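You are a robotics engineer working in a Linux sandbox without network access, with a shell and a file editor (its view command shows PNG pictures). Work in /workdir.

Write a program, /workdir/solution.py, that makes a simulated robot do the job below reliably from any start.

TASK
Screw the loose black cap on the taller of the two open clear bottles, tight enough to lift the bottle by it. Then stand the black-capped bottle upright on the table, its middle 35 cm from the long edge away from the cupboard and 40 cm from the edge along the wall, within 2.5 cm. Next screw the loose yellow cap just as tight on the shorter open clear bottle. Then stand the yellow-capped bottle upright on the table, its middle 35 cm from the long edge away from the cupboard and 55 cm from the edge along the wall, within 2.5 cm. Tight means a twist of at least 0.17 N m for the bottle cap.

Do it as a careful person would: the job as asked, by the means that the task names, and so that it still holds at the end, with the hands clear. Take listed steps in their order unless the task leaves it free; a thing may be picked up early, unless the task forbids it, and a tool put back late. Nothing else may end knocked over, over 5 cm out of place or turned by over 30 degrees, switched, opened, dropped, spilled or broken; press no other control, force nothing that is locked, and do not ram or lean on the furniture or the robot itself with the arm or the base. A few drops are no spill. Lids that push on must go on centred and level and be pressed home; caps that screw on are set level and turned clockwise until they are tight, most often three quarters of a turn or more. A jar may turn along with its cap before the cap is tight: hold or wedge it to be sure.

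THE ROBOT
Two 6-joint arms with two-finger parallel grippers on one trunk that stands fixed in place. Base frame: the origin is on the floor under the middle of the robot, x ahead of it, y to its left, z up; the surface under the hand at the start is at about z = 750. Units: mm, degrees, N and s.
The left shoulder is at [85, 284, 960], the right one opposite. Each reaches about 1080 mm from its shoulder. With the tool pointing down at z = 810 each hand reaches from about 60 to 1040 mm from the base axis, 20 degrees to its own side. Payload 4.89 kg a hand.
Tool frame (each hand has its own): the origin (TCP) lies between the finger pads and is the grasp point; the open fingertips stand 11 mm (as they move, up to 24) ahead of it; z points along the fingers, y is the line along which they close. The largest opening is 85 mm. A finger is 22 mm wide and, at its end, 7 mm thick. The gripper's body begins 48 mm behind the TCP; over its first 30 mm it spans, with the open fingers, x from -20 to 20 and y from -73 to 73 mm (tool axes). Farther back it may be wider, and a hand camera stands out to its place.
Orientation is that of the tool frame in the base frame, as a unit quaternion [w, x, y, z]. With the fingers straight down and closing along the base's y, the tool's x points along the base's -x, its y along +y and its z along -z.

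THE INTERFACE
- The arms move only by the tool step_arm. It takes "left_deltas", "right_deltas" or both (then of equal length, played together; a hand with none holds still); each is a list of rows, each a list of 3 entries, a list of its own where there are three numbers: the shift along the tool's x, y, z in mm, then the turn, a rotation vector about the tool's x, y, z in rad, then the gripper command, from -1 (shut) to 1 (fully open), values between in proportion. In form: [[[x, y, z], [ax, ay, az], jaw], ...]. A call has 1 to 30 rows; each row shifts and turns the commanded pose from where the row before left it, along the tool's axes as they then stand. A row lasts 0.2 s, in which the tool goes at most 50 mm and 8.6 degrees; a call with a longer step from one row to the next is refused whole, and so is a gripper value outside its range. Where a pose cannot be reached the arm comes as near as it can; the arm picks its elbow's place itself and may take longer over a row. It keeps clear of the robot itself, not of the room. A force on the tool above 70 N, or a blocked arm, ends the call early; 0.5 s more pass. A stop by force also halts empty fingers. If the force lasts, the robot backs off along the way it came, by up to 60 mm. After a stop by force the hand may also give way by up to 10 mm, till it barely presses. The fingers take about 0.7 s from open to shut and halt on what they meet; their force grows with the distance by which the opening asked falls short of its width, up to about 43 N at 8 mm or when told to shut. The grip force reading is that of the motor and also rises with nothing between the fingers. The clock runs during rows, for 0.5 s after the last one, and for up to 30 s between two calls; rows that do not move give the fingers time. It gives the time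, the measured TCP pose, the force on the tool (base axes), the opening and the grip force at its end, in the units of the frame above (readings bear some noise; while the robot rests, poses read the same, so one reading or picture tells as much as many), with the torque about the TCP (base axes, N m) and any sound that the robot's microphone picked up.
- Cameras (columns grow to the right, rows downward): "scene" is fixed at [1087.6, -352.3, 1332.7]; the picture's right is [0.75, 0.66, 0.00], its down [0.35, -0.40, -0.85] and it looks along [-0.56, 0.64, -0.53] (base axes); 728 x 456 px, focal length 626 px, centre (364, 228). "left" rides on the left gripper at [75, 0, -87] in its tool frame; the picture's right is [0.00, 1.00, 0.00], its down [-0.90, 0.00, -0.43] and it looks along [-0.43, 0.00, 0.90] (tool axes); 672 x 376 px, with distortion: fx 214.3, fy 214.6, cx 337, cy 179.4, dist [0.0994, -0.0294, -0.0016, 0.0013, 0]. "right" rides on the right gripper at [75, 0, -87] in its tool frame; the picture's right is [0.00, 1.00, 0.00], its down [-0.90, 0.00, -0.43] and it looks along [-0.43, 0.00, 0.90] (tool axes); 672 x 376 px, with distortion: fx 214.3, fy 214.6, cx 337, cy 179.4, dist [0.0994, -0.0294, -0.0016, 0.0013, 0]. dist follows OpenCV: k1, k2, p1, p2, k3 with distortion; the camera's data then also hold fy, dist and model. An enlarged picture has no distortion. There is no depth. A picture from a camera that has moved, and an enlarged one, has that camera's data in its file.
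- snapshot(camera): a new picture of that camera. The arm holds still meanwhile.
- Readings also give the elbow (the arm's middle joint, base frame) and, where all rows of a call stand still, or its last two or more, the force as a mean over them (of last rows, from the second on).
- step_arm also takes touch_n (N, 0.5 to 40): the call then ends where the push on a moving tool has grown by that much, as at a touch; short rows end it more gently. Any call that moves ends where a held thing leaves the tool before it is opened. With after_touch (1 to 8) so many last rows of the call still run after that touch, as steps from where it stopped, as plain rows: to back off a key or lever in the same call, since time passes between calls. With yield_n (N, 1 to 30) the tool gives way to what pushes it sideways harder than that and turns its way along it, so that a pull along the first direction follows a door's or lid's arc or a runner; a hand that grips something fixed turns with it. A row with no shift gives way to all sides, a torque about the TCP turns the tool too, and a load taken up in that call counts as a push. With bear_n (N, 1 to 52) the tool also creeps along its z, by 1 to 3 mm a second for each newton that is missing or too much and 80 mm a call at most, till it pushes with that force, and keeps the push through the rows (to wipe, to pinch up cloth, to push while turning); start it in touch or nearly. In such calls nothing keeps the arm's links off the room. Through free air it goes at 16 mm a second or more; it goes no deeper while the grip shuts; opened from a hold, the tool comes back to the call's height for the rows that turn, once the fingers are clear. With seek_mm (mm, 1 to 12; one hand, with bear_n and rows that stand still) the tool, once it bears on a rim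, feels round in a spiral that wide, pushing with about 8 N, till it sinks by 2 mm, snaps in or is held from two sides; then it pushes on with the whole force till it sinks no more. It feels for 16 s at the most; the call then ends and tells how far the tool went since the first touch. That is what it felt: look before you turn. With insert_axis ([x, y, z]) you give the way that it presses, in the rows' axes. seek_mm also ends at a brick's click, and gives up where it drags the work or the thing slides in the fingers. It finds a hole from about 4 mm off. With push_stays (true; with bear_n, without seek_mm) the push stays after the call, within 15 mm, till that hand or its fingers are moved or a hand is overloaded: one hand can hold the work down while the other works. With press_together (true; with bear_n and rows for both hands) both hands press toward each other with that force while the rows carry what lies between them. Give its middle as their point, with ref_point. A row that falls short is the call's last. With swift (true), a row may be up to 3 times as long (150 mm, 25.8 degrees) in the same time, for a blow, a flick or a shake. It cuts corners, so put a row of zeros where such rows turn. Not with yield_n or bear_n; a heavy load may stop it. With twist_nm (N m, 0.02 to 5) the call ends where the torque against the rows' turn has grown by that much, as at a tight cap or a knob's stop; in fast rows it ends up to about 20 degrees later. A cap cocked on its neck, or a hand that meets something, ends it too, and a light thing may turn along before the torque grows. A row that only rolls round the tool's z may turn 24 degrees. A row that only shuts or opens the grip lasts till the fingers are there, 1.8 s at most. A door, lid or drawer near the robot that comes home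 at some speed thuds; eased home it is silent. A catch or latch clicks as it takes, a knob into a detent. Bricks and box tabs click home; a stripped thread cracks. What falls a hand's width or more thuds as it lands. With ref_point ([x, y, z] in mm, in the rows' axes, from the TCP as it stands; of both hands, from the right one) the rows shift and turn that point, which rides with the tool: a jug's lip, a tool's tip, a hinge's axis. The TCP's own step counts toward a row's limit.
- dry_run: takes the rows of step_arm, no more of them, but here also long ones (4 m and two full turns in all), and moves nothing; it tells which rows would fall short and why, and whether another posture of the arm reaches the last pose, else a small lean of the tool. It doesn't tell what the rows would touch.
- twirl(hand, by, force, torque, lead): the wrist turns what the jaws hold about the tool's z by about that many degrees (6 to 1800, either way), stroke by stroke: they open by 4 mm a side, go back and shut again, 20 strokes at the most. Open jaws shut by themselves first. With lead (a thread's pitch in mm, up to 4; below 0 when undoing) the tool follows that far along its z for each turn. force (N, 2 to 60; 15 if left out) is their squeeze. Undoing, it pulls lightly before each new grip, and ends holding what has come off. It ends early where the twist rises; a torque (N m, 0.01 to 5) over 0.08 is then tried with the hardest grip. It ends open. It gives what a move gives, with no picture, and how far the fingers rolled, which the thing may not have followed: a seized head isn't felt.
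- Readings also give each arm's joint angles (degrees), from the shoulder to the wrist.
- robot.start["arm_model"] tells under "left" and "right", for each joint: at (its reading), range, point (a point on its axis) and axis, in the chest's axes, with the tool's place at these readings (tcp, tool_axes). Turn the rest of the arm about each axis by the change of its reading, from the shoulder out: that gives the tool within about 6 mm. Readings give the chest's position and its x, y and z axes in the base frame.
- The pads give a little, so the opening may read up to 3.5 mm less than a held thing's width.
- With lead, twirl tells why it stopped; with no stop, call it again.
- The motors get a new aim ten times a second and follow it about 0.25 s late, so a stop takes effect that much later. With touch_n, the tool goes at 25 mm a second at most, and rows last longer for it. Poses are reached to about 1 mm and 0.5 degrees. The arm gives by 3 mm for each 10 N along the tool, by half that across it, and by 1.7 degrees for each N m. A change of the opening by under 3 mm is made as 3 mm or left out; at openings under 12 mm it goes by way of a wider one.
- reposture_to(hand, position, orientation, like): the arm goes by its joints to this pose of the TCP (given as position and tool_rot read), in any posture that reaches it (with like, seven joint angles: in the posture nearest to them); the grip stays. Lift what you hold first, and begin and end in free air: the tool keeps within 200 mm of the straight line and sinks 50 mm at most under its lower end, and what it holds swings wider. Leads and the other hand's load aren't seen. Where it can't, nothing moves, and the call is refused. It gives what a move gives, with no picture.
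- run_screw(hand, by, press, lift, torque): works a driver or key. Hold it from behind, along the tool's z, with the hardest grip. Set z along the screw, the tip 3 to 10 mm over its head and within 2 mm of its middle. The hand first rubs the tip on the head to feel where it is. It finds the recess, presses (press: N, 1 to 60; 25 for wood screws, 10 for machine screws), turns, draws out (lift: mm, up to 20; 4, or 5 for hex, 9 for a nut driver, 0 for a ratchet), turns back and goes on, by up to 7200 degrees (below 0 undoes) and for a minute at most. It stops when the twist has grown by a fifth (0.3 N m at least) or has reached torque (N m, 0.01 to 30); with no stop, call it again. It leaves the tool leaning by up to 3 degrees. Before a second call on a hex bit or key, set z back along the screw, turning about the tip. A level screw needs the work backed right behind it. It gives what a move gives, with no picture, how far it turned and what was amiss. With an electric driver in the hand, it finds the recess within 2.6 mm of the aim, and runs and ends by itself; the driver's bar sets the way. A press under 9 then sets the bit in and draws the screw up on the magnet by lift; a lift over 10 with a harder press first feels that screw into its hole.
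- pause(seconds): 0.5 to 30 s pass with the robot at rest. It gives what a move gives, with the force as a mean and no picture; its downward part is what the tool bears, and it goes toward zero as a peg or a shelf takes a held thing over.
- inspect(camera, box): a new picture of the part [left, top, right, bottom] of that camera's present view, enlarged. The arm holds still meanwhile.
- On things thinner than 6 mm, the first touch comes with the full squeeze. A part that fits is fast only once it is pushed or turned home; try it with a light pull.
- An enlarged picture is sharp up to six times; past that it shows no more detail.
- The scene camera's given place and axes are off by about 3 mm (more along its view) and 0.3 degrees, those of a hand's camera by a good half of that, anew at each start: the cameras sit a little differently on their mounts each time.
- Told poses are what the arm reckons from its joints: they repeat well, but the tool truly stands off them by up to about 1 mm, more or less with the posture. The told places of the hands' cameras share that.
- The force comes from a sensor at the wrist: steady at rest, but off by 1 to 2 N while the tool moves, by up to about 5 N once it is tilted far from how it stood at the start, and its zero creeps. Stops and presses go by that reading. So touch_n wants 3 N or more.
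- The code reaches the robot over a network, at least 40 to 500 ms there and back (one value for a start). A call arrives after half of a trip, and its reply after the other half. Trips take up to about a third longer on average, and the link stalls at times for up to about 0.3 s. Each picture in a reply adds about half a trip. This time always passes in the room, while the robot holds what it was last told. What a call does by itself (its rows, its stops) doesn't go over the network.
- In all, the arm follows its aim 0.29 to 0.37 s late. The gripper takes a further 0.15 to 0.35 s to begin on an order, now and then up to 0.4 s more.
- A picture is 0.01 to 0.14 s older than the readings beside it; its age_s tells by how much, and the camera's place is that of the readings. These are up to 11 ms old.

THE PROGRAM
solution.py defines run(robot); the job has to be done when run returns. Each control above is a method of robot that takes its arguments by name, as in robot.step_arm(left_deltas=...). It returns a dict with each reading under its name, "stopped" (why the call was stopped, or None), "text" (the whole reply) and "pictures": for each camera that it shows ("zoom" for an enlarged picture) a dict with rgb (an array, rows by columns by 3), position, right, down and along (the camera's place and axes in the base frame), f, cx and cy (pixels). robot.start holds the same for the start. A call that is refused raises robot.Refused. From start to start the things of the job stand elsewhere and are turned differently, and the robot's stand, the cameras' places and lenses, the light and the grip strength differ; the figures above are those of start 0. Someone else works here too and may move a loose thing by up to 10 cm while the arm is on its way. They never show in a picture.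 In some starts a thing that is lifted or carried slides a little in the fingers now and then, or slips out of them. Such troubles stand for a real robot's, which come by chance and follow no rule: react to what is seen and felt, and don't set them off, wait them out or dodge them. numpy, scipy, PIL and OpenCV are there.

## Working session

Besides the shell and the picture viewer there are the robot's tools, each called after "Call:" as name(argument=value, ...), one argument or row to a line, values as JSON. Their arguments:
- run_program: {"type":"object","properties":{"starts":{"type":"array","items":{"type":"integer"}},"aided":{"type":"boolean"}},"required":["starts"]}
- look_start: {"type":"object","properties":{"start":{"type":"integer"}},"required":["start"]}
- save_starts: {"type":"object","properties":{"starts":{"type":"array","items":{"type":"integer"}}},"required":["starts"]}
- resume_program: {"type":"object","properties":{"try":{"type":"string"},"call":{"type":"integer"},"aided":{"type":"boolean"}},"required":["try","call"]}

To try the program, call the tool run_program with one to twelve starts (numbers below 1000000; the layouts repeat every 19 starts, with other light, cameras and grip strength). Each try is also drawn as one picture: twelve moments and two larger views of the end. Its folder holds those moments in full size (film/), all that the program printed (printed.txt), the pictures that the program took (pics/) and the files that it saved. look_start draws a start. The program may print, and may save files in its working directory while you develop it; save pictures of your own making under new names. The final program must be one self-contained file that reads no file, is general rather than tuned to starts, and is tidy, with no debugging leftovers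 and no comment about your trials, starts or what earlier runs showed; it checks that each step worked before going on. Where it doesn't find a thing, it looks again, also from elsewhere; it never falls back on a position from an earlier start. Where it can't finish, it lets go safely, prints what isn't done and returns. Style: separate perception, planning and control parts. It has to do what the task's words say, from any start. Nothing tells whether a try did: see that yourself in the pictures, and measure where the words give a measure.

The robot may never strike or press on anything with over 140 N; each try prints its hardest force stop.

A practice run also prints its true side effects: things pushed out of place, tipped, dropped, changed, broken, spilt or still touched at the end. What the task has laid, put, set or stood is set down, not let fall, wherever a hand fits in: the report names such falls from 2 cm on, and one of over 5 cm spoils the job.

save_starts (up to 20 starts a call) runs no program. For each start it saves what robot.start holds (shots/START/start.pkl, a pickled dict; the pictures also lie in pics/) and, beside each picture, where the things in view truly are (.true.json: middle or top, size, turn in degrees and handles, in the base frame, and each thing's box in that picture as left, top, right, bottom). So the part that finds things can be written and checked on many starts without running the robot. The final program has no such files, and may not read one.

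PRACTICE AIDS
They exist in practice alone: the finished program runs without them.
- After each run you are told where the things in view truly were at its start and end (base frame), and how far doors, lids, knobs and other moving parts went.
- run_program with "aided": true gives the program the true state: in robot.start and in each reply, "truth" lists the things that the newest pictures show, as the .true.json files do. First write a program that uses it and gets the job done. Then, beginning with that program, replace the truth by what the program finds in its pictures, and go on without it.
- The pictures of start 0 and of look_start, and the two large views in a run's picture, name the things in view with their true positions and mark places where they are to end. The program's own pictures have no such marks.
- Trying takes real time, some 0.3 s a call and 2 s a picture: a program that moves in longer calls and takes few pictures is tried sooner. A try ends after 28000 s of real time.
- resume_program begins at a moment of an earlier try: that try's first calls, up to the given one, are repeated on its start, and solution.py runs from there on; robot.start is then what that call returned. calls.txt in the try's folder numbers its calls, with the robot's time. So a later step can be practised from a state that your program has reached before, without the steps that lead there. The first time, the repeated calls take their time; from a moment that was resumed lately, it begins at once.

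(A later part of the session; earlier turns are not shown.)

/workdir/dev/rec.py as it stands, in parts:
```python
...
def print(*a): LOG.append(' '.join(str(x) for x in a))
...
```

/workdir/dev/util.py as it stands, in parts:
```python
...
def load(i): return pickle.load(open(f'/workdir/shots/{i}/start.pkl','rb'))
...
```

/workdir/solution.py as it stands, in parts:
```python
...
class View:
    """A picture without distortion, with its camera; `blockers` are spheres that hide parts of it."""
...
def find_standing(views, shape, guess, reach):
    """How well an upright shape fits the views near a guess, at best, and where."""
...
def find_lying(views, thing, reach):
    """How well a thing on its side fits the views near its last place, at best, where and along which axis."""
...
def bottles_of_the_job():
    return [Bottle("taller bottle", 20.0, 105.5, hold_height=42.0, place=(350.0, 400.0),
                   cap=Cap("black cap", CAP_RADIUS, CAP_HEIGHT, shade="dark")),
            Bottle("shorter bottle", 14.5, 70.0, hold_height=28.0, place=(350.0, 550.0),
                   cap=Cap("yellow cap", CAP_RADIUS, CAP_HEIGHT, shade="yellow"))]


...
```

Call:
run_program(
  starts=[794628,337071,942659,465437,878745,940306,830905,679001,55118,598785],
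  aided=false,
)

```text
start 794628: the program ran to its end; ended at 590 s after 410 calls; force stops 0; side effects: none; picture: runs/018_start794628/film.png
truly, at the start (base frame, mm): large travel bottle middle [750.0, 165.0, 803.0], turned 47.0 degrees; table top top [1000.0, -25.0, 750.0], turned 0.0 degrees; small travel bottle middle [788.0, 32.0, 785.0], turned 103.0 degrees; bottle cap middle [650.0, 230.0, 758.0], turned 0.0 degrees; bottle cap middle [650.0, 60.0, 758.0], turned 0.0 degrees; jar lid middle [890.0, -200.0, 779.0], turned 0.0 degrees
truly, at the end (base frame, mm): large travel bottle middle [881.0, 202.0, 803.0], turned 45.0 degrees; table top top [1000.0, -25.0, 750.0], turned 0.0 degrees; small travel bottle middle [882.0, 51.0, 785.0], turned 102.0 degrees; bottle cap middle [882.0, 51.0, 816.0], turned 129.0 degrees; bottle cap middle [900.0, -330.0, 831.0], turned -85.0 degrees; bottle cap middle [881.0, 202.0, 851.0], turned 113.0 degrees; jar lid middle [890.0, -200.0, 779.0], turned 0.0 degrees; medium travel bottle middle [900.0, -330.0, 793.0], turned -85.0 degrees; travel jar middle [890.0, -200.0, 766.0], turned 0.0 degrees
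truly, parts that move: white spray button slides from 0 (shut) to 5 (open) mm: -0 at the start, -0 to -0 on the way, -0 at the end; blue spray button slides from 0 (shut) to 5 (open) mm: -0 at the start, -0 to -0 on the way, -0 at the end
The black cap is tight.
The taller bottle stands at its place.
The yellow cap is tight.
The shorter bottle stands at its place.
The job is done.

start 337071: the program ran to its end; ended at 1235 s after 681 calls; force stops 0; side effects: none; picture: runs/018_start337071/film.png
truly, at the start (base frame, mm): large travel bottle middle [798.0, 220.0, 803.0], turned 85.0 degrees; table top top [1000.0, 25.0, 750.0], turned 0.0 degrees; small travel bottle middle [816.0, 74.0, 785.0], turned 32.0 degrees; bottle cap middle [650.0, 280.0, 758.0], turned 0.0 degrees; bottle cap middle [650.0, 110.0, 758.0], turned 0.0 degrees; jar lid middle [890.0, -150.0, 779.0], turned 0.0 degrees; travel jar middle [890.0, -150.0, 766.0], turned 0.0 degrees; bottle cap middle [900.0, -280.0, 831.0], turned -85.0 degrees
truly, at the end (base frame, mm): large travel bottle middle [882.0, 250.0, 803.0], turned 83.0 degrees; table top top [1000.0, 25.0, 750.0], turned 0.0 degrees; small travel bottle middle [881.0, 102.0, 785.0], turned 32.0 degrees; bottle cap middle [881.0, 102.0, 816.0], turned -143.0 degrees; bottle cap middle [900.0, -280.0, 831.0], turned -85.0 degrees; medium travel bottle middle [900.0, -280.0, 793.0], turned -85.0 degrees; bottle cap middle [882.0, 250.0, 851.0], turned 129.0 degrees; jar lid middle [890.0, -150.0, 779.0], turned 0.0 degrees; travel jar middle [890.0, -150.0, 766.0], turned 0.0 degrees; kitchen scale tare button middle [854.0, -515.0, 769.0], slid to -0.0 (shut 0.0, open 2.0)
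truly, parts that move: kitchen scale tare button slides from 0 (shut) to 2 (open) mm: -0 at the start, -0 to -0 on the way, -0 at the end; white spray button slides from 0 (shut) to 5 (open) mm: -0 at the start, -0 to -0 on the way, -0 at the end; blue spray button slides from 0 (shut) to 5 (open) mm: -0 at the start, -0 to -0 on the way, -0 at the end; pump swivel turns from 0 (shut) to 360 (open) degrees: 0 at the start, 0 to 0 on the way, 0 at the end; soap pump slides from 0 (shut) to 11 (open) mm: -0 at the start, -0 to -0 on the way, -0 at the end
Looking again: the held thing slipped out.
Looking again: the black cap is not where it was seen.
Looking again: the black cap is not where it was seen.
Looking again: the black cap is not where it was seen.
Looking again: the black cap is not where it was seen.
The black cap is tight.
The taller bottle stands at its place.
Looking again: the held thing slipped out.
The yellow cap is tight.
The shorter bottle stands at its place.
The job is done.

start 942659: the program ran to its end; ended at 626 s after 404 calls; force stops 0; side effects: none; picture: runs/018_start942659/film.png
truly, at the start (base frame, mm): large travel bottle middle [753.0, 174.0, 803.0], turned 96.0 degrees; table top top [1000.0, 25.0, 750.0], turned 0.0 degrees; small travel bottle middle [786.0, 4.0, 785.0], turned 167.0 degrees; bottle cap middle [650.0, 280.0, 758.0], turned 0.0 degrees; bottle cap middle [650.0, 110.0, 758.0], turned 0.0 degrees; jar lid middle [890.0, -150.0, 779.0], turned 0.0 degrees; bottle cap middle [900.0, -280.0, 831.0], turned -85.0 degrees
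truly, at the end (base frame, mm): large travel bottle middle [886.0, 254.0, 803.0], turned 103.0 degrees; table top top [1000.0, 25.0, 750.0], turned 0.0 degrees; small travel bottle middle [884.0, 104.0, 785.0], turned 165.0 degrees; bottle cap middle [884.0, 104.0, 816.0], turned 164.0 degrees; jar lid middle [890.0, -150.0, 779.0], turned 0.0 degrees; travel jar middle [890.0, -150.0, 766.0], turned 0.0 degrees; bottle cap middle [900.0, -280.0, 831.0], turned -85.0 degrees; medium travel bottle middle [900.0, -280.0, 793.0], turned -85.0 degrees; bottle cap middle [886.0, 254.0, 851.0], turned 97.0 degrees; kitchen scale tare button middle [854.0, -515.0, 769.0], slid to -0.0 (shut 0.0, open 2.0)
truly, parts that move: kitchen scale tare button slides from 0 (shut) to 2 (open) mm: -0 at the start, -0 to -0 on the way, -0 at the end; white spray button slides from 0 (shut) to 5 (open) mm: -0 at the start, -0 to -0 on the way, -0 at the end; blue spray button slides from 0 (shut) to 5 (open) mm: -0 at the start, -0 to -0 on the way, -0 at the end
Looking again: the held thing slipped out.
The black cap is tight.
The taller bottle stands at its place.
The yellow cap is tight.
The shorter bottle stands at its place.
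The job is done.

start 465437: the program ran to its end; ended at 597 s after 385 calls; force stops 0; side effects: none; picture: runs/018_start465437/film.png
truly, at the start (base frame, mm): large travel bottle middle [802.0, 95.0, 803.0], turned 162.0 degrees; table top top [1000.0, -25.0, 750.0], turned 0.0 degrees; small travel bottle middle [734.0, -80.0, 785.0], turned 2.0 degrees; bottle cap middle [650.0, 230.0, 758.0], turned 0.0 degrees; bottle cap middle [650.0, 60.0, 758.0], turned 0.0 degrees; jar lid middle [890.0, -200.0, 779.0], turned 0.0 degrees; travel jar middle [890.0, -200.0, 766.0], turned 0.0 degrees
truly, at the end (base frame, mm): large travel bottle middle [881.0, 202.0, 803.0], turned 162.0 degrees; table top top [1000.0, -25.0, 750.0], turned 0.0 degrees; small travel bottle middle [881.0, 53.0, 785.0], turned -1.0 degrees; bottle cap middle [881.0, 53.0, 816.0], turned 105.0 degrees; bottle cap middle [900.0, -330.0, 831.0], turned -85.0 degrees; bottle cap middle [881.0, 202.0, 851.0], turned 90.0 degrees; jar lid middle [890.0, -200.0, 779.0], turned 0.0 degrees; medium travel bottle middle [900.0, -330.0, 793.0], turned -85.0 degrees; travel jar middle [890.0, -200.0, 766.0], turned 0.0 degrees
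truly, parts that move: white spray button slides from 0 (shut) to 5 (open) mm: -0 at the start, -0 to -0 on the way, -0 at the end; blue spray button slides from 0 (shut) to 5 (open) mm: -0 at the start, -0 to -0 on the way, -0 at the end
The black cap is tight.
The taller bottle stands at its place.
The yellow cap is tight.
The shorter bottle stands at its place.
The job is done.

start 878745: the program ran to its end; ended at 603 s after 390 calls; force stops 0; side effects: none; picture: runs/018_start878745/film.png
truly, at the start (base frame, mm): large travel bottle middle [781.0, 130.0, 803.0], turned -27.0 degrees; table top top [1000.0, -25.0, 750.0], turned 0.0 degrees; small travel bottle middle [680.0, 1.0, 785.0], turned 45.0 degrees; bottle cap middle [650.0, 230.0, 758.0], turned 0.0 degrees; bottle cap middle [650.0, 60.0, 758.0], turned 0.0 degrees
truly, at the end (base frame, mm): large travel bottle middle [883.0, 203.0, 803.0], turned -28.0 degrees; table top top [1000.0, -25.0, 750.0], turned 0.0 degrees; small travel bottle middle [882.0, 54.0, 785.0], turned 46.0 degrees; bottle cap middle [882.0, 54.0, 816.0], turned 166.0 degrees; bottle cap middle [900.0, -330.0, 831.0], turned -85.0 degrees; bottle cap middle [883.0, 203.0, 851.0], turned 102.0 degrees; jar lid middle [890.0, -200.0, 779.0], turned 0.0 degrees; medium travel bottle middle [900.0, -330.0, 793.0], turned -85.0 degrees; travel jar middle [890.0, -200.0, 766.0], turned 0.0 degrees
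truly, parts that move: white spray button slides from 0 (shut) to 5 (open) mm: -0 at the start, -0 to -0 on the way, -0 at the end; blue spray button slides from 0 (shut) to 5 (open) mm: -0 at the start, -0 to -0 on the way, -0 at the end
The black cap is tight.
The taller bottle stands at its place.
The yellow cap is tight.
The shorter bottle stands at its place.
The job is done.

start 940306: the program ran to its end; ended at 579 s after 401 calls; force stops 0; side effects: none; picture: runs/018_start940306/film.png
truly, at the start (base frame, mm): large travel bottle middle [818.0, 153.0, 803.0], turned 143.0 degrees; table top top [1050.0, 25.0, 750.0], turned 0.0 degrees; small travel bottle middle [840.0, -41.0, 785.0], turned -89.0 degrees; bottle cap middle [700.0, 280.0, 758.0], turned 0.0 degrees; bottle cap middle [700.0, 110.0, 758.0], turned 0.0 degrees
truly, at the end (base frame, mm): large travel bottle middle [930.0, 251.0, 803.0], turned 142.0 degrees; table top top [1050.0, 25.0, 750.0], turned 0.0 degrees; small travel bottle middle [930.0, 102.0, 785.0], turned -92.0 degrees; bottle cap middle [930.0, 102.0, 816.0], turned 107.0 degrees; bottle cap middle [950.0, -280.0, 831.0], turned -85.0 degrees
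truly, parts that move: white spray button slides from 0 (shut) to 5 (open) mm: -0 at the start, -0 to -0 on the way, -0 at the end; blue spray button slides from 0 (shut) to 5 (open) mm: -0 at the start, -0 to -0 on the way, -0 at the end
The black cap is tight.
The taller bottle stands at its place.
The yellow cap is tight.
The shorter bottle stands at its place.
The job is done.

start 830905: the program ran to its end; ended at 591 s after 429 calls; force stops 0; side effects: none; picture: runs/018_start830905/film.png
truly, at the start (base frame, mm): large travel bottle middle [718.0, 196.0, 803.0], turned 37.0 degrees; table top top [1000.0, -25.0, 750.0], turned 0.0 degrees; small travel bottle middle [707.0, -89.0, 785.0], turned -22.0 degrees; bottle cap middle [650.0, 230.0, 758.0], turned 0.0 degrees; bottle cap middle [650.0, 60.0, 758.0], turned 0.0 degrees; jar lid middle [890.0, -200.0, 779.0], turned 0.0 degrees; bottle cap middle [900.0, -330.0, 831.0], turned -85.0 degrees
truly, at the end (base frame, mm): large travel bottle middle [885.0, 197.0, 803.0], turned 29.0 degrees; table top top [1000.0, -25.0, 750.0], turned 0.0 degrees; small travel bottle middle [883.0, 49.0, 785.0], turned -22.0 degrees; bottle cap middle [883.0, 49.0, 816.0], turned 153.0 degrees; bottle cap middle [885.0, 197.0, 851.0], turned 67.0 degrees; jar lid middle [890.0, -200.0, 779.0], turned 0.0 degrees; bottle cap middle [900.0, -330.0, 831.0], turned -85.0 degrees; travel jar middle [890.0, -200.0, 766.0], turned 0.0 degrees; medium travel bottle middle [900.0, -330.0, 793.0], turned -85.0 degrees
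truly, parts that move: white spray button slides from 0 (shut) to 5 (open) mm: -0 at the start, -0 to -0 on the way, -0 at the end; blue spray button slides from 0 (shut) to 5 (open) mm: -0 at the start, -0 to -0 on the way, -0 at the end; soap pump slides from 0 (shut) to 11 (open) mm: -0 at the start, -0 to -0 on the way, -0 at the end
Looking again: the held thing slipped out.
The black cap is tight.
The taller bottle stands at its place.
The yellow cap is tight.
The shorter bottle stands at its place.
The job is done.

start 679001: the program ran to its end; ended at 538 s after 372 calls; force stops 0; side effects: none; picture: runs/018_start679001/film.png
truly, at the start (base frame, mm): large travel bottle middle [673.0, 124.0, 803.0], turned 103.0 degrees; table top top [1000.0, -25.0, 750.0], turned 0.0 degrees; small travel bottle middle [716.0, -48.0, 785.0], turned 118.0 degrees; bottle cap middle [650.0, 230.0, 758.0], turned 0.0 degrees; bottle cap middle [650.0, 60.0, 758.0], turned 0.0 degrees
truly, at the end (base frame, mm): large travel bottle middle [883.0, 208.0, 803.0], turned 103.0 degrees; table top top [1000.0, -25.0, 750.0], turned 0.0 degrees; small travel bottle middle [882.0, 58.0, 785.0], turned 116.0 degrees; bottle cap middle [882.0, 58.0, 816.0], turned 106.0 degrees; bottle cap middle [900.0, -330.0, 831.0], turned -85.0 degrees; bottle cap middle [883.0, 208.0, 851.0], turned 132.0 degrees; jar lid middle [890.0, -200.0, 779.0], turned 0.0 degrees; medium travel bottle middle [900.0, -330.0, 793.0], turned -85.0 degrees; travel jar middle [890.0, -200.0, 766.0], turned 0.0 degrees
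truly, parts that move: white spray button slides from 0 (shut) to 5 (open) mm: -0 at the start, -0 to -0 on the way, -0 at the end; blue spray button slides from 0 (shut) to 5 (open) mm: -0 at the start, -0 to -0 on the way, -0 at the end; pump swivel turns from 0 (shut) to 360 (open) degrees: 0 at the start, 0 to 0 on the way, 0 at the end; soap pump slides from 0 (shut) to 11 (open) mm: -0 at the start, -0 to -0 on the way, -0 at the end
The black cap is tight.
The taller bottle stands at its place.
The yellow cap is tight.
The shorter bottle stands at its place.
The job is done.

start 55118: the program ran to its end; ended at 574 s after 402 calls; force stops 0; side effects: none; picture: runs/018_start55118/film.png
truly, at the start (base frame, mm): large travel bottle middle [822.0, 240.0, 803.0], turned 56.0 degrees; table top top [1000.0, 25.0, 750.0], turned 0.0 degrees; small travel bottle middle [790.0, -5.0, 785.0], turned -43.0 degrees; bottle cap middle [650.0, 280.0, 758.0], turned 0.0 degrees; bottle cap middle [650.0, 110.0, 758.0], turned 0.0 degrees; jar lid middle [890.0, -150.0, 779.0], turned 0.0 degrees; bottle cap middle [900.0, -280.0, 831.0], turned -85.0 degrees; travel jar middle [890.0, -150.0, 766.0], turned 0.0 degrees
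truly, at the end (base frame, mm): large travel bottle middle [884.0, 251.0, 803.0], turned 56.0 degrees; table top top [1000.0, 25.0, 750.0], turned 0.0 degrees; small travel bottle middle [880.0, 103.0, 785.0], turned -42.0 degrees; bottle cap middle [880.0, 103.0, 816.0], turned 110.0 degrees; bottle cap middle [900.0, -280.0, 831.0], turned -85.0 degrees; medium travel bottle middle [900.0, -280.0, 793.0], turned -85.0 degrees; bottle cap middle [884.0, 251.0, 851.0], turned 138.0 degrees; jar lid middle [890.0, -150.0, 779.0], turned 0.0 degrees; travel jar middle [890.0, -150.0, 766.0], turned 0.0 degrees; kitchen scale tare button middle [854.0, -515.0, 769.0], slid to -0.0 (shut 0.0, open 2.0)
truly, parts that move: kitchen scale tare button slides from 0 (shut) to 2 (open) mm: -0 at the start, -0 to -0 on the way, -0 at the end; white spray button slides from 0 (shut) to 5 (open) mm: -0 at the start, -0 to -0 on the way, -0 at the end; blue spray button slides from 0 (shut) to 5 (open) mm: -0 at the start, -0 to -0 on the way, -0 at the end; pump swivel turns from 0 (shut) to 360 (open) degrees: 0 at the start, 0 to 0 on the way, 0 at the end; soap pump slides from 0 (shut) to 11 (open) mm: -0 at the start, -0 to -0 on the way, -0 at the end
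The black cap is tight.
The taller bottle stands at its place.
The yellow cap is tight.
The shorter bottle stands at its place.
The job is done.

start 598785: the program ran to its end; ended at 659 s after 443 calls; force stops 0; side effects: none; picture: runs/018_start598785/film.png
truly, at the start (base frame, mm): large travel bottle middle [853.0, 219.0, 803.0], turned 122.0 degrees; table top top [1000.0, 25.0, 750.0], turned 0.0 degrees; small travel bottle middle [712.0, 3.0, 785.0], turned -39.0 degrees; bottle cap middle [650.0, 280.0, 758.0], turned 0.0 degrees; bottle cap middle [650.0, 110.0, 758.0], turned 0.0 degrees; bottle cap middle [900.0, -280.0, 831.0], turned -85.0 degrees; jar lid middle [890.0, -150.0, 779.0], turned 0.0 degrees; travel jar middle [890.0, -150.0, 766.0], turned 0.0 degrees; medium travel bottle middle [900.0, -280.0, 793.0], turned -85.0 degrees; white spray button middle [999.0, 496.0, 859.0], slid to -0.0 (shut 0.0, open 5.0); spray hood middle [999.0, 496.0, 856.0], turned -25.0 degrees
truly, at the end (base frame, mm): large travel bottle middle [882.0, 255.0, 803.0], turned 132.0 degrees; table top top [1000.0, 25.0, 750.0], turned 0.0 degrees; small travel bottle middle [880.0, 106.0, 785.0], turned -38.0 degrees; bottle cap middle [880.0, 106.0, 816.0], turned 142.0 degrees; jar lid middle [890.0, -150.0, 779.0], turned 0.0 degrees; travel jar middle [890.0, -150.0, 766.0], turned 0.0 degrees; bottle cap middle [900.0, -280.0, 831.0], turned -85.0 degrees; medium travel bottle middle [900.0, -280.0, 793.0], turned -85.0 degrees; bottle cap middle [882.0, 255.0, 851.0], turned 104.0 degrees; kitchen scale tare button middle [854.0, -515.0, 769.0], slid to -0.0 (shut 0.0, open 2.0)
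truly, parts that move: white spray button slides from 0 (shut) to 5 (open) mm: -0 at the start, -0 to -0 on the way, -0 at the end; kitchen scale tare button slides from 0 (shut) to 2 (open) mm: -0 at the start, -0 to -0 on the way, -0 at the end; blue spray button slides from 0 (shut) to 5 (open) mm: -0 at the start, -0 to -0 on the way, -0 at the end; soap pump slides from 0 (shut) to 11 (open) mm: -0 at the start, -0 to -0 on the way, -0 at the end
Looking again: the held thing slipped out.
The black cap is tight.
The taller bottle stands at its place.
The yellow cap is tight.
The shorter bottle stands at its place.
The job is done.
```

```bash
cd /workdir && md5sum solution.py runs/018_start337071/solution.py && python3 - <<'E'
import numpy as np
R={794628:((1000,-25),(881,202),(882,51)),337071:((1000,25),(882,250),(881,102)),942659:((1000,25),(886,254),(884,104)),
465437:((1000,-25),(881,202),(881,53)),878745:((1000,-25),(883,203),(882,54)),940306:((1050,25),(930,251),(930,102)),
830905:((1000,-25),(885,197),(883,49)),679001:((1000,-25),(883,208),(882,58)),55118:((1000,25),(884,251),(880,103)),598785:((1000,25),(882,255),(880,106))}
for s,(t,a,b) in R.items():
    c=np.array(t)+(-470,625)
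    print(s,s%19,round(np.linalg.norm(c+(350,-400)-a),1),round(np.linalg.norm(c+(350,-550)-b),1))
E
for s in 337071 942659 830905 598785; do echo == $s; awk '{print $1,$2,$4}' runs/018_start$s/calls.txt | python3 -c "
import sys
rows=[l.split() for l in sys.stdin]
s=''.join({'step_arm':'s','pause':'p','snapshot':'S','inspect':'I','reposture_to':'R'}.get(r[2],'?') for r in rows)
for i in range(0,len(s),100): print(i, rows[i][1], s[i:i+100])
"; done; ls runs/018_start337071/pics | head -30; ls runs/018_start337071/pics | wc -l
```

```text
2a1894d11d2487886c3a89903eeeacfc  solution.py
2a1894d11d2487886c3a89903eeeacfc  runs/018_start337071/solution.py
794628 10 2.2 2.2
337071 11 2.0 2.2
942659 12 7.2 5.7
465437 13 2.2 3.2
878745 14 4.2 4.5
940306 15 1.0 2.0
830905 16 5.8 3.2
679001 17 8.5 8.2
55118 18 4.1 3.0
598785 0 5.4 6.0
== 337071
0 1.7 sRSSSSIISIISIIsSIIsIsIsIsIsIssIsIsssssssssIssIssIsssIsIsssIsIsssssssssssssssssSIISIISIIsSIIsIsssIsIs
100 190.7 sssssSIISIISIIsSIIssssSIISIISIIssSIIsIsssIsIsssssssSIISIISIIsSIIsIsssIsIssssssSIISIISIIsSIIsIsssIsIs
200 363.8 ssssssssssssIsssIsIsssssssssssIsIssIsssIsIsssssssssssIssIssIsssIsIssssIsIssssssssIssssssppsppsssppsp
300 580.0 psssppsppsssppsppsssppssssppsppsppsppsppsppsppsppsppsppsppsppsppsppsppsppsppsppsssssssssssSIISIISIIs
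400 732.8 SIIssIsIsssssssssIssssSIISIISIIsSIIsIssIssIssssIsssIssssIsIsssssssssssssssssSIISIISIIsSIIsIsIssIsssI
500 926.1 sIsssssssssssIssIssIssssIsssIssssIsIssssssssIssssppsppsssppsppsssppsppsssppsppsssppssssppsppsppsppsp
600 1116.8 psppsppsppsppsppsppsppsppsssssssssssSIISIISIIsSIIssIsIssssssssIsssssSIISIISIIsSII
== 942659
0 1.5 sRSSSSIISIISIIsSIIsIsIsIsIsIssIsIsssssssssssSIISIISIIsSIIsIssIssIsssIsIsssIsIsssssssIssssppsppssspps
100 167.7 ppsssppsppsssppsppsssppssssppsppsppsppsppsppsppsppsppsppsppsppsppsppsppsppsppsssssssssssSIISIISIIsSI
200 301.4 IssIsIssssssssIssssSIISIISIIsSIIssIssIssIssssIsssIssssIsIsssssssIsssssppsppsssppsppsssppsppssssppspp
300 490.5 ssssppssssppsppsppsppsppsppsppsppsppsppsppsppsppsssssssssssSIISIISIIsSIIssIsIssssssssIsssssSIISIISII
400 625.1 sSII
== 830905
0 1.3 sRSSSSIISIISIIsSIIsIsIsIsIsIssIsIsssssssssssSIISIISIIsSIIsIssIsIssssssssIssIssIsssIsIsssIsIsssssssIs
100 153.1 ssssppsppssssppsppsssppsppsssppsppssssppssssppsppsppsppsppsppsppsppsppsppsppsppsppsppsppsppsppssssss
200 287.5 sssssSIISIISIIsSIIssIsIssssssssIssssSIISIISIIsSIIsIssIssIssssIsssIssssIsIsssssssIsssssppsppsssppspps
300 437.9 ssppsppsssppsppsssppssssppsppsppsppsppsppsppsppsppsppsppsppsppsppsppsppssssssssssssSIISIISIIsSIIssIs
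400 559.3 IssssssssIssssssSIISIISIIsSII
== 598785
0 1.5 sRSSSSIISIISIIsSIIsIsIsIsIsIssIsIsssssssssssSIISIISIIsSIIsIssIsIssssssssIssIssIsssIsIsssIsIsssssssIs
100 167.7 sssppsppssssppsppsssppsppsssppsppsssppssssppsppsppsppsppsppsppsppsppsppsppsppsppsppsppsppsppssssssss
200 311.5 sssSIISIISIIsSIIssIsIssssssssIssssSIISIISIIsSIIsIssIsIssssssssIsssIssIssssIsssIssssIsIssssssssIsssss
300 461.2 ppsppsssppsppssssppsppsssppsppsssppssssppsppsppsppsppsppsppsppsppsppsppsppsppsppsppsppsssssssssssSII
400 606.0 SIISIIsSIIssIsIssssssssIssssssSIISIISIIsSII
000_left.json
000_left.png
000_right.json
000_right.png
000_scene.json
000_scene.png
004_left.json
004_left.png
005_right.json
005_right.png
006_scene.json
006_scene.png
007_left.json
007_left.png
008_zoom.json
008_zoom.png
009_zoom.json
009_zoom.png
010_right.json
010_right.png
011_zoom.json
011_zoom.png
012_zoom.json
012_zoom.png
013_scene.json
013_scene.png
014_zoom.json
014_zoom.png
015_zoom.json
015_zoom.png
412
```

View /workdir/runs/018_start337071/film.png

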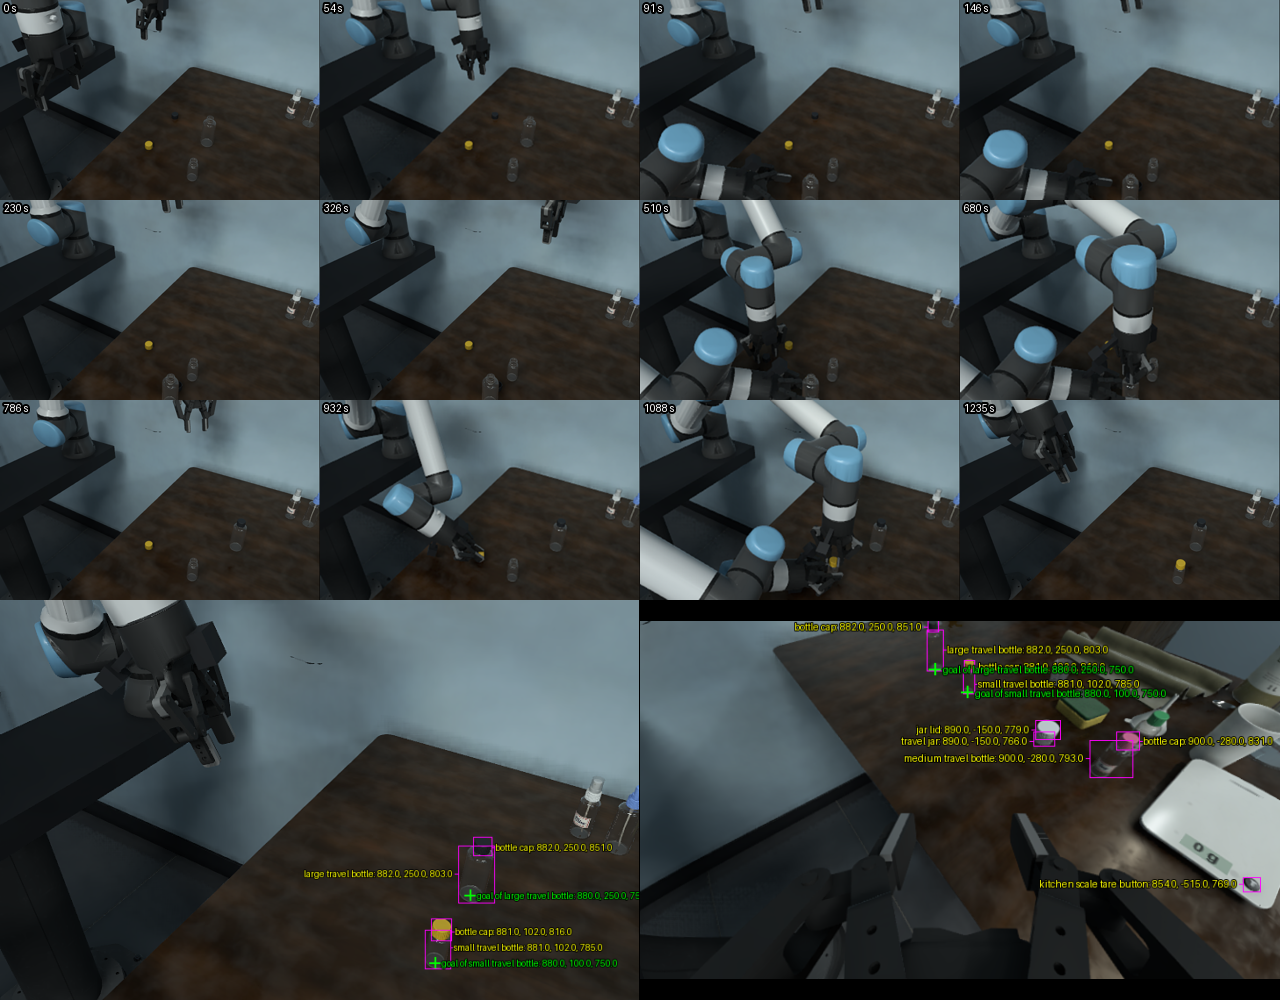

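```bash
cd /workdir && ls dev | head -80; python3 - <<'E'
import glob, json, os
from PIL import Image, ImageDraw
d='runs/018_start337071/pics'
fs=[f for f in sorted(glob.glob(d+'/*.png')) if 55<=int(os.path.basename(f)[:3])<=235]
print([os.path.basename(f)[:-4] for f in fs])
print(open(fs[0][:-4]+'.json').read())
E
sed -n 56,130p runs/018_start337071/calls.txt | tr '\n' ';'
```

```text
a.png
b.png
base.py
e1.py
e2.py
e3.py
e4.py
e5.py
job_aided.py
ld.py
m_left0.png
m_left1.png
m_right0.png
m_right1.png
m_scene0.png
m_scene1.png
rec.py
src_v1
src_v2
src_v3
src_v4
src_v5
sub.py
t_arm.py
t_capped.py
t_close.py
t_clutter.py
t_fallen.py
t_fallen2.py
t_glass.py
t_held.py
t_holdmap.py
t_lying.py
t_moved.py
t_plan.py
t_polar.py
t_pose.py
t_right.py
t_surv2.py
t_survey0.py
t_survey1.py
t_table0.py
t_touch.py
util.py
v_sel.py
v_survey.py
v_tag.py
x1.py
['057_zoom', '061_zoom', '067_zoom', '069_zoom', '075_zoom', '077_zoom', '100_left', '101_zoom', '102_zoom', '103_right', '104_zoom', '105_zoom', '106_scene', '107_zoom', '108_zoom', '110_left', '111_zoom', '112_zoom', '115_zoom', '119_zoom', '122_zoom', '130_left', '131_zoom', '132_zoom', '133_right', '134_zoom', '135_zoom', '136_scene', '137_zoom', '138_zoom', '140_left', '141_zoom', '142_zoom', '148_left', '149_zoom', '150_zoom', '151_right', '152_zoom', '153_zoom', '154_scene', '155_zoom', '156_zoom', '159_left', '160_zoom', '161_zoom', '164_zoom', '168_zoom', '170_zoom', '179_left', '180_zoom', '181_zoom', '182_right', '183_zoom', '184_zoom', '185_scene', '186_zoom', '187_zoom', '189_left', '190_zoom', '191_zoom', '194_zoom', '198_zoom', '200_zoom', '208_left', '209_zoom', '210_zoom', '211_right', '212_zoom', '213_zoom', '214_scene', '215_zoom', '216_zoom', '218_left', '219_zoom', '220_zoom', '223_zoom', '227_zoom', '229_zoom']
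{"position": [709.4, -99.9, 1042.4], "right": [0.6133, -0.7899, -0.0018], "down": [-0.5627, -0.4353, -0.7028], "along": [0.5543, 0.432, -0.7114], "f": 800.5, "cx": 341.9, "cy": -59.6, "age_s": 0.03}
56 109.7 s step_arm;57 113.4 s step_arm;58 115.5 s step_arm;59 115.9 s inspect;60 117.8 s step_arm;61 118.2 s inspect;62 121.8 s step_arm;63 123.4 s step_arm;64 125.3 s step_arm;65 127.9 s step_arm;66 129.6 s step_arm;67 131.7 s step_arm;68 133.2 s step_arm;69 134.8 s step_arm;70 136.8 s step_arm;71 140.3 s step_arm;72 141.9 s step_arm;73 143.8 s step_arm;74 145.8 s step_arm;75 147.6 s step_arm;76 150.4 s step_arm;77 152.5 s step_arm;78 153.7 s step_arm;79 154.1 s snapshot;80 154.7 s inspect;81 155.3 s inspect;82 155.9 s snapshot;83 156.5 s inspect;84 157.0 s inspect;85 157.6 s snapshot;86 158.2 s inspect;87 158.8 s inspect;88 162.1 s step_arm;89 162.4 s snapshot;90 163.1 s inspect;91 163.6 s inspect;92 176.4 s step_arm;93 176.8 s inspect;94 179.2 s step_arm;95 183.1 s step_arm;96 184.3 s step_arm;97 184.7 s inspect;98 186.7 s step_arm;99 187.0 s inspect;100 189.4 s step_arm;101 190.7 s step_arm;102 194.1 s step_arm;103 195.4 s step_arm;104 197.8 s step_arm;105 199.0 s step_arm;106 199.4 s snapshot;107 200.0 s inspect;108 200.5 s inspect;109 201.1 s snapshot;110 201.7 s inspect;111 202.3 s inspect;112 202.9 s snapshot;113 203.5 s inspect;114 204.1 s inspect;115 207.1 s step_arm;116 207.5 s snapshot;117 208.1 s inspect;118 208.7 s inspect;119 222.3 s step_arm;120 223.5 s step_arm;121 224.7 s step_arm;122 226.0 s step_arm;123 226.3 s snapshot;124 226.9 s inspect;125 227.5 s inspect;126 228.1 s snapshot;127 228.7 s inspect;128 229.3 s inspect;129 229.9 s snapshot;130 230.5 s inspect;
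```

```bash
cd /workdir && python3 - <<'E'
import json
from PIL import Image, ImageDraw
d='runs/018_start337071/pics/'
names=['100_left','110_left','106_scene','115_zoom','119_zoom','122_zoom','164_zoom','168_zoom','170_zoom','194_zoom','198_zoom','200_zoom','223_zoom','227_zoom','229_zoom']
W,H=448,251
im=Image.new('RGB',(W*3,H*5))
for i,n in enumerate(names):
    p=Image.open(d+n+'.png').convert('RGB').resize((W,H))
    p=p.point(lambda v:int(255*(v/255)**0.7))
    ImageDraw.Draw(p).text((4,4),n,fill='yellow')
    im.paste(p,((i%3)*W,(i//3)*H))
    j=json.load(open(d+n+'.json'))
    import numpy as np
    pos=np.array(j['position']);w,h=Image.open(d+n+'.png').size
    ray=np.array(j['right'])*(w/2-j['cx'])/j['f']+np.array(j['down'])*(h/2-j['cy'])/j['f']+np.array(j['along'])
    print(n,pos,(pos+ray*(758-pos[2])/ray[2]).round())
im.save('dev/look337071.png')
E
```

```text
100_left [ 589.2  451.8 1116.1] [867. 170. 758.]
110_left [ 506.5  -14.4 1114.9] [878. 119. 758.]
106_scene [ 990.  -398.5 1379.5] [550. 336. 758.]
115_zoom [640.8 106.6 973.4] [794.  23. 758.]
119_zoom [770.3 -47.8 964.3] [798.  21. 758.]
122_zoom [773.  -47.6 896.4] [798.  21. 758.]
164_zoom [639.2 106.3 973.3] [795.  23. 758.]
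168_zoom [774.2 -48.9 963.9] [797.  21. 758.]
170_zoom [776.2 -49.7 896.2] [798.  21. 758.]
194_zoom [641.7 107.2 973. ] [795.  23. 758.]
198_zoom [771.7 -47.1 964.8] [797.  21. 758.]
200_zoom [771.8 -48.  896.7] [799.  20. 758.]
223_zoom [640.7 106.5 973.3] [794.  24. 758.]
227_zoom [772.1 -46.5 965.3] [797.  22. 758.]
229_zoom [773.  -48.3 895.7] [799.  21. 758.]
```

View /workdir/dev/look337071.png

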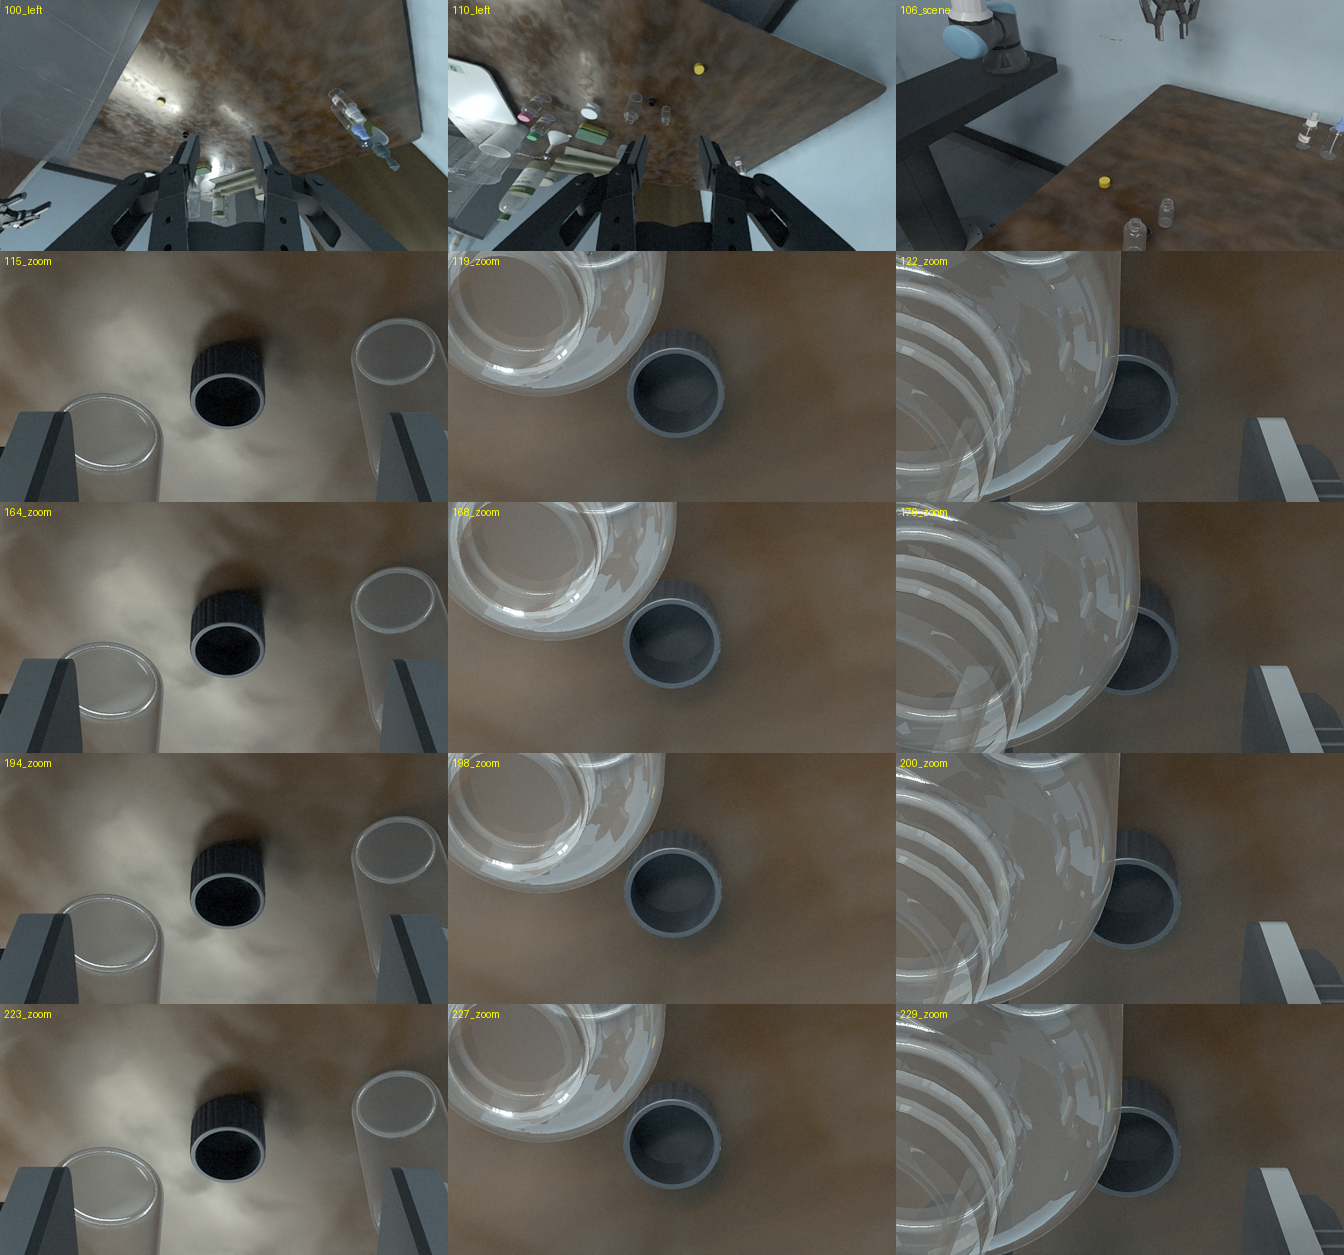

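```bash
cd /workdir && cat dev/util.py | head -40; cat > dev/t_hidden.py <<'E'
import json, numpy as np, sys
from PIL import Image
sys.path.insert(0,'.')
from solution import *
d='runs/018_start337071/pics/'
def load(n):
    j=json.load(open(d+n+'.json')); j['rgb']=np.array(Image.open(d+n+'.png').convert('RGB')); return View(j)
for n in ['115_zoom','119_zoom','122_zoom','164_zoom','168_zoom','170_zoom','194_zoom','198_zoom','200_zoom','223_zoom','227_zoom','229_zoom']:
    v=load(n); cap=bottles_of_the_job()[0].cap; cap.xy=np.array([798.,21.])
    f,xy=find_standing([v],cap.shape,cap.xy,13); g,xy2,ax=find_lying([v],cap,13)
    print(n,round(f,2),xy.round(1),'lying',round(g,2),xy2.round(1))
b=bottles_of_the_job()
v=load('115_zoom')
for bot,g in ((b[0],(790,-25)),(b[1],(816,74))):
    print(find_standing([v],bot.shape,np.array(g,float),25))
E
python3 dev/t_hidden.py; cat dev/t_right.py dev/t_touch.py
```

```text
import pickle, json, numpy as np, cv2
from PIL import Image, ImageDraw
def load(i): return pickle.load(open(f'/workdir/shots/{i}/start.pkl','rb'))
def truth(i):
    T={}
    for c in ['scene','left','right']:
        for t in json.load(open(f'/workdir/shots/{i}/pics/000_{c}.true.json'))['things']:
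            T[(t['name'],tuple(t.get('centre',t.get('top',[]))))]=t
    return list(T.values())
def proj(p,X):
    X=np.asarray(X,float)-p['position']
    x=X@p['right']; y=X@p['down']; z=X@p['along']
    x=x/z;y=y/z
    if 'dist' in p:
        k1,k2,p1,p2,k3=p['dist']; r2=x*x+y*y; s=1+k1*r2+k2*r2*r2+k3*r2**3
        x,y=x*s+2*p1*x*y+p2*(r2+2*x*x), y*s+p1*(r2+2*y*y)+2*p2*x*y
    return np.stack([p['cx']+p['f']*x,p['cy']+p.get('fy',p['f'])*y],-1)
def ortho(p,x0,x1,y0,y1,z=750,res=1.0):
    X,Y=np.meshgrid(np.arange(x0,x1,res),np.arange(y0,y1,res),indexing='ij')
    uv=proj(p,np.stack([X,Y,0*X+z],-1)).astype(np.float32)
    return cv2.remap(p['rgb'],uv[...,0],uv[...,1],cv2.INTER_LINEAR)
def montage(ims,n,scale=1):
    w=max(i.shape[1] for i in ims);h=max(i.shape[0] for i in ims)
    M=np.zeros((h*((len(ims)+n-1)//n),w*n,3),np.uint8)
    for j,im in enumerate(ims):
        if im.ndim==2: im=np.dstack([im]*3)
        M[(j//n)*h:(j//n)*h+im.shape[0],(j%n)*w:(j%n)*w+im.shape[1]]=im
    return Image.fromarray(cv2.resize(M,None,fx=scale,fy=scale,interpolation=cv2.INTER_AREA if scale<1 else cv2.INTER_CUBIC))
import glob,os
def pics(run):
    meta=pickle.load(open(f'{run}/meta.pkl','rb'))
    fs=[f for f in sorted(glob.glob(f'{run}/pics/*.png'),key=lambda f:int(os.path.basename(f).split('_')[0])) if not os.path.basename(f).startswith('000_')]
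    assert len(fs)==len(meta),(run,len(fs),len(meta))
    for m,f in zip(meta,fs): m['file']=f
    return meta
def pic(m): return dict(m['cam'],rgb=np.array(Image.open(m['file']).convert('RGB')))
115_zoom 0.68 [797.5  23. ] lying 0.57 [794.2  24.7]
119_zoom 0.85 [797.7  23. ] lying 0.49 [797.7  20.9]
122_zoom 0.48 [797.8  23.7] lying 0.41 [797.4  20.9]
164_zoom 0.67 [797.7  22.8] lying 0.58 [794.2  24.6]
168_zoom 0.79 [797.6  23. ] lying 0.45 [798.1  20. ]
170_zoom 0.38 [797.8  23.3] lying 0.36 [798.1  20.9]
194_zoom 0.68 [797.8  23.2] lying 0.57 [794.6  24.7]
198_zoom 0.84 [797.8  22.9] lying 0.48 [797.8  20.8]
200_zoom 0.47 [797.8  23.5] lying 0.41 [795.6  20.6]
223_zoom 0.68 [797.9  23.2] lying 0.59 [794.6  24.8]
227_zoom 0.85 [797.8  23.1] lying 0.49 [798.2  21.7]
229_zoom 0.49 [798.   23.5] lying 0.41 [797.6  20.8]
(0.3332063584100633, array([802.20487805, -26.1347561 ]))
(0.5664595266930144, array([816.8347561,  74.3847561]))
from t_plan import *
def one(i):
    rng=np.random.default_rng(i); P,L=layout_of(i); out=[]
    parked=(np.array([540.0, -280.0, 980.0]), side_axes(50, 32)); H=np.vstack([hand_spheres(*parked,85),P.holder.links(P.holder.solve(*parked,SIDE_POSTURE))])
    for k in range(12):
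        P,L=layout_of(i); b=L.bottles[k%2]; t=b if k>=8 else b.cap
        while True:
            t.xy=L.table.place((rng.uniform(30,430),rng.uniform(250,760))); t.axis=-UP if k<3 else direction(rng.uniform(-180,180))
            if Room.of(L,[t]).gaps(np.array([(c[0],c[1],760,c[2]) for c in t.columns()]))[0]>0: break
        o=t.xy-L.table.corner; a=heading_of(t.axis); n=0; t0=time.time()
        while not t.upright and n<5:
            r=P.righting(Room.of(L,[t],H),t); n+=1
            if r is None: n=-n; break
            t.xy,t.axis=r[2].xy,r[2].axis
        out.append((n,t.name,o.round().tolist(),round(a),round(min(apart(t.xy,x.xy) for x in L.bottles if x is not t)),L.table.corner.tolist(),round(time.time()-t0)))
    return out
if __name__=='__main__':
    from multiprocessing import Pool
    import collections
    R=sum(Pool().map(one,range(19)),[]); print(collections.Counter(r[0] for r in R),max(r[-1] for r in R)); print(*[r for r in R if r[0]<0 or r[0]>3],sep='\n')
from t_plan import *
def one(i):
    rng=np.random.default_rng(i); out=[]; P,L=layout_of(i)
    parked=(np.array([540.0, -280.0, 980.0]), side_axes(50, 32)); H=np.vstack([hand_spheres(*parked,85),P.holder.links(P.holder.solve(*parked,SIDE_POSTURE))])
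    for k in range(10):
        P,L=layout_of(i); b=L.bottles[k%2]; cap=b.cap; a=rng.uniform(-180,180)
        if k<4:
            t=b; t.axis=direction(a); t.xy=cap.xy+(direction(a+90)*(b.radius+12.5)+direction(a)*rng.uniform(-.4,.2)*b.length)[:2]
        else:
            t=cap; t.axis=[UP,-UP,direction(rng.uniform(-180,180))][k//2-2]; t.xy=b.xy+direction(a)[:2]*(b.radius+12.5+2*t.lying)
        log=[]
        def tip(x,r): x.xy,x.axis=r[2].xy,r[2].axis
        for n in range(6):
            room=Room.of(L,[t],H)
            if t.upright and (t is b or P.cap_grip(room,t)): break
            r=P.righting(room,t)
            if r: tip(t,r); log.append('t'); continue
            near=[x for x in L.things([t]) if apart(x.xy,t.xy)<ASIDE-10]
            for x in near:
                if x in L.bottles and x.upright:
                    s=P.spot_aside(L,x,t.xy); log.append('B' if s is not None else 'B!')
                    if s is not None: x.xy=s
                else:
                    r=P.righting(Room.of(L,[x],H),x,[t.xy]); log.append('c' if r else 'c!')
                    if r: tip(x,r)
            if not near or '!' in ''.join(log): log.append('FAIL'); break
        out.append((k//2,''.join(log),i,t.name,(t.xy-L.table.corner).round().tolist()))
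    return out
from multiprocessing import Pool
import collections
R=sum(Pool().map(one,range(19)),[]); print(sorted(collections.Counter(r[:2] for r in R).items())); print(*[r for r in R if 'FAIL' in r[1]],sep='\n')
```

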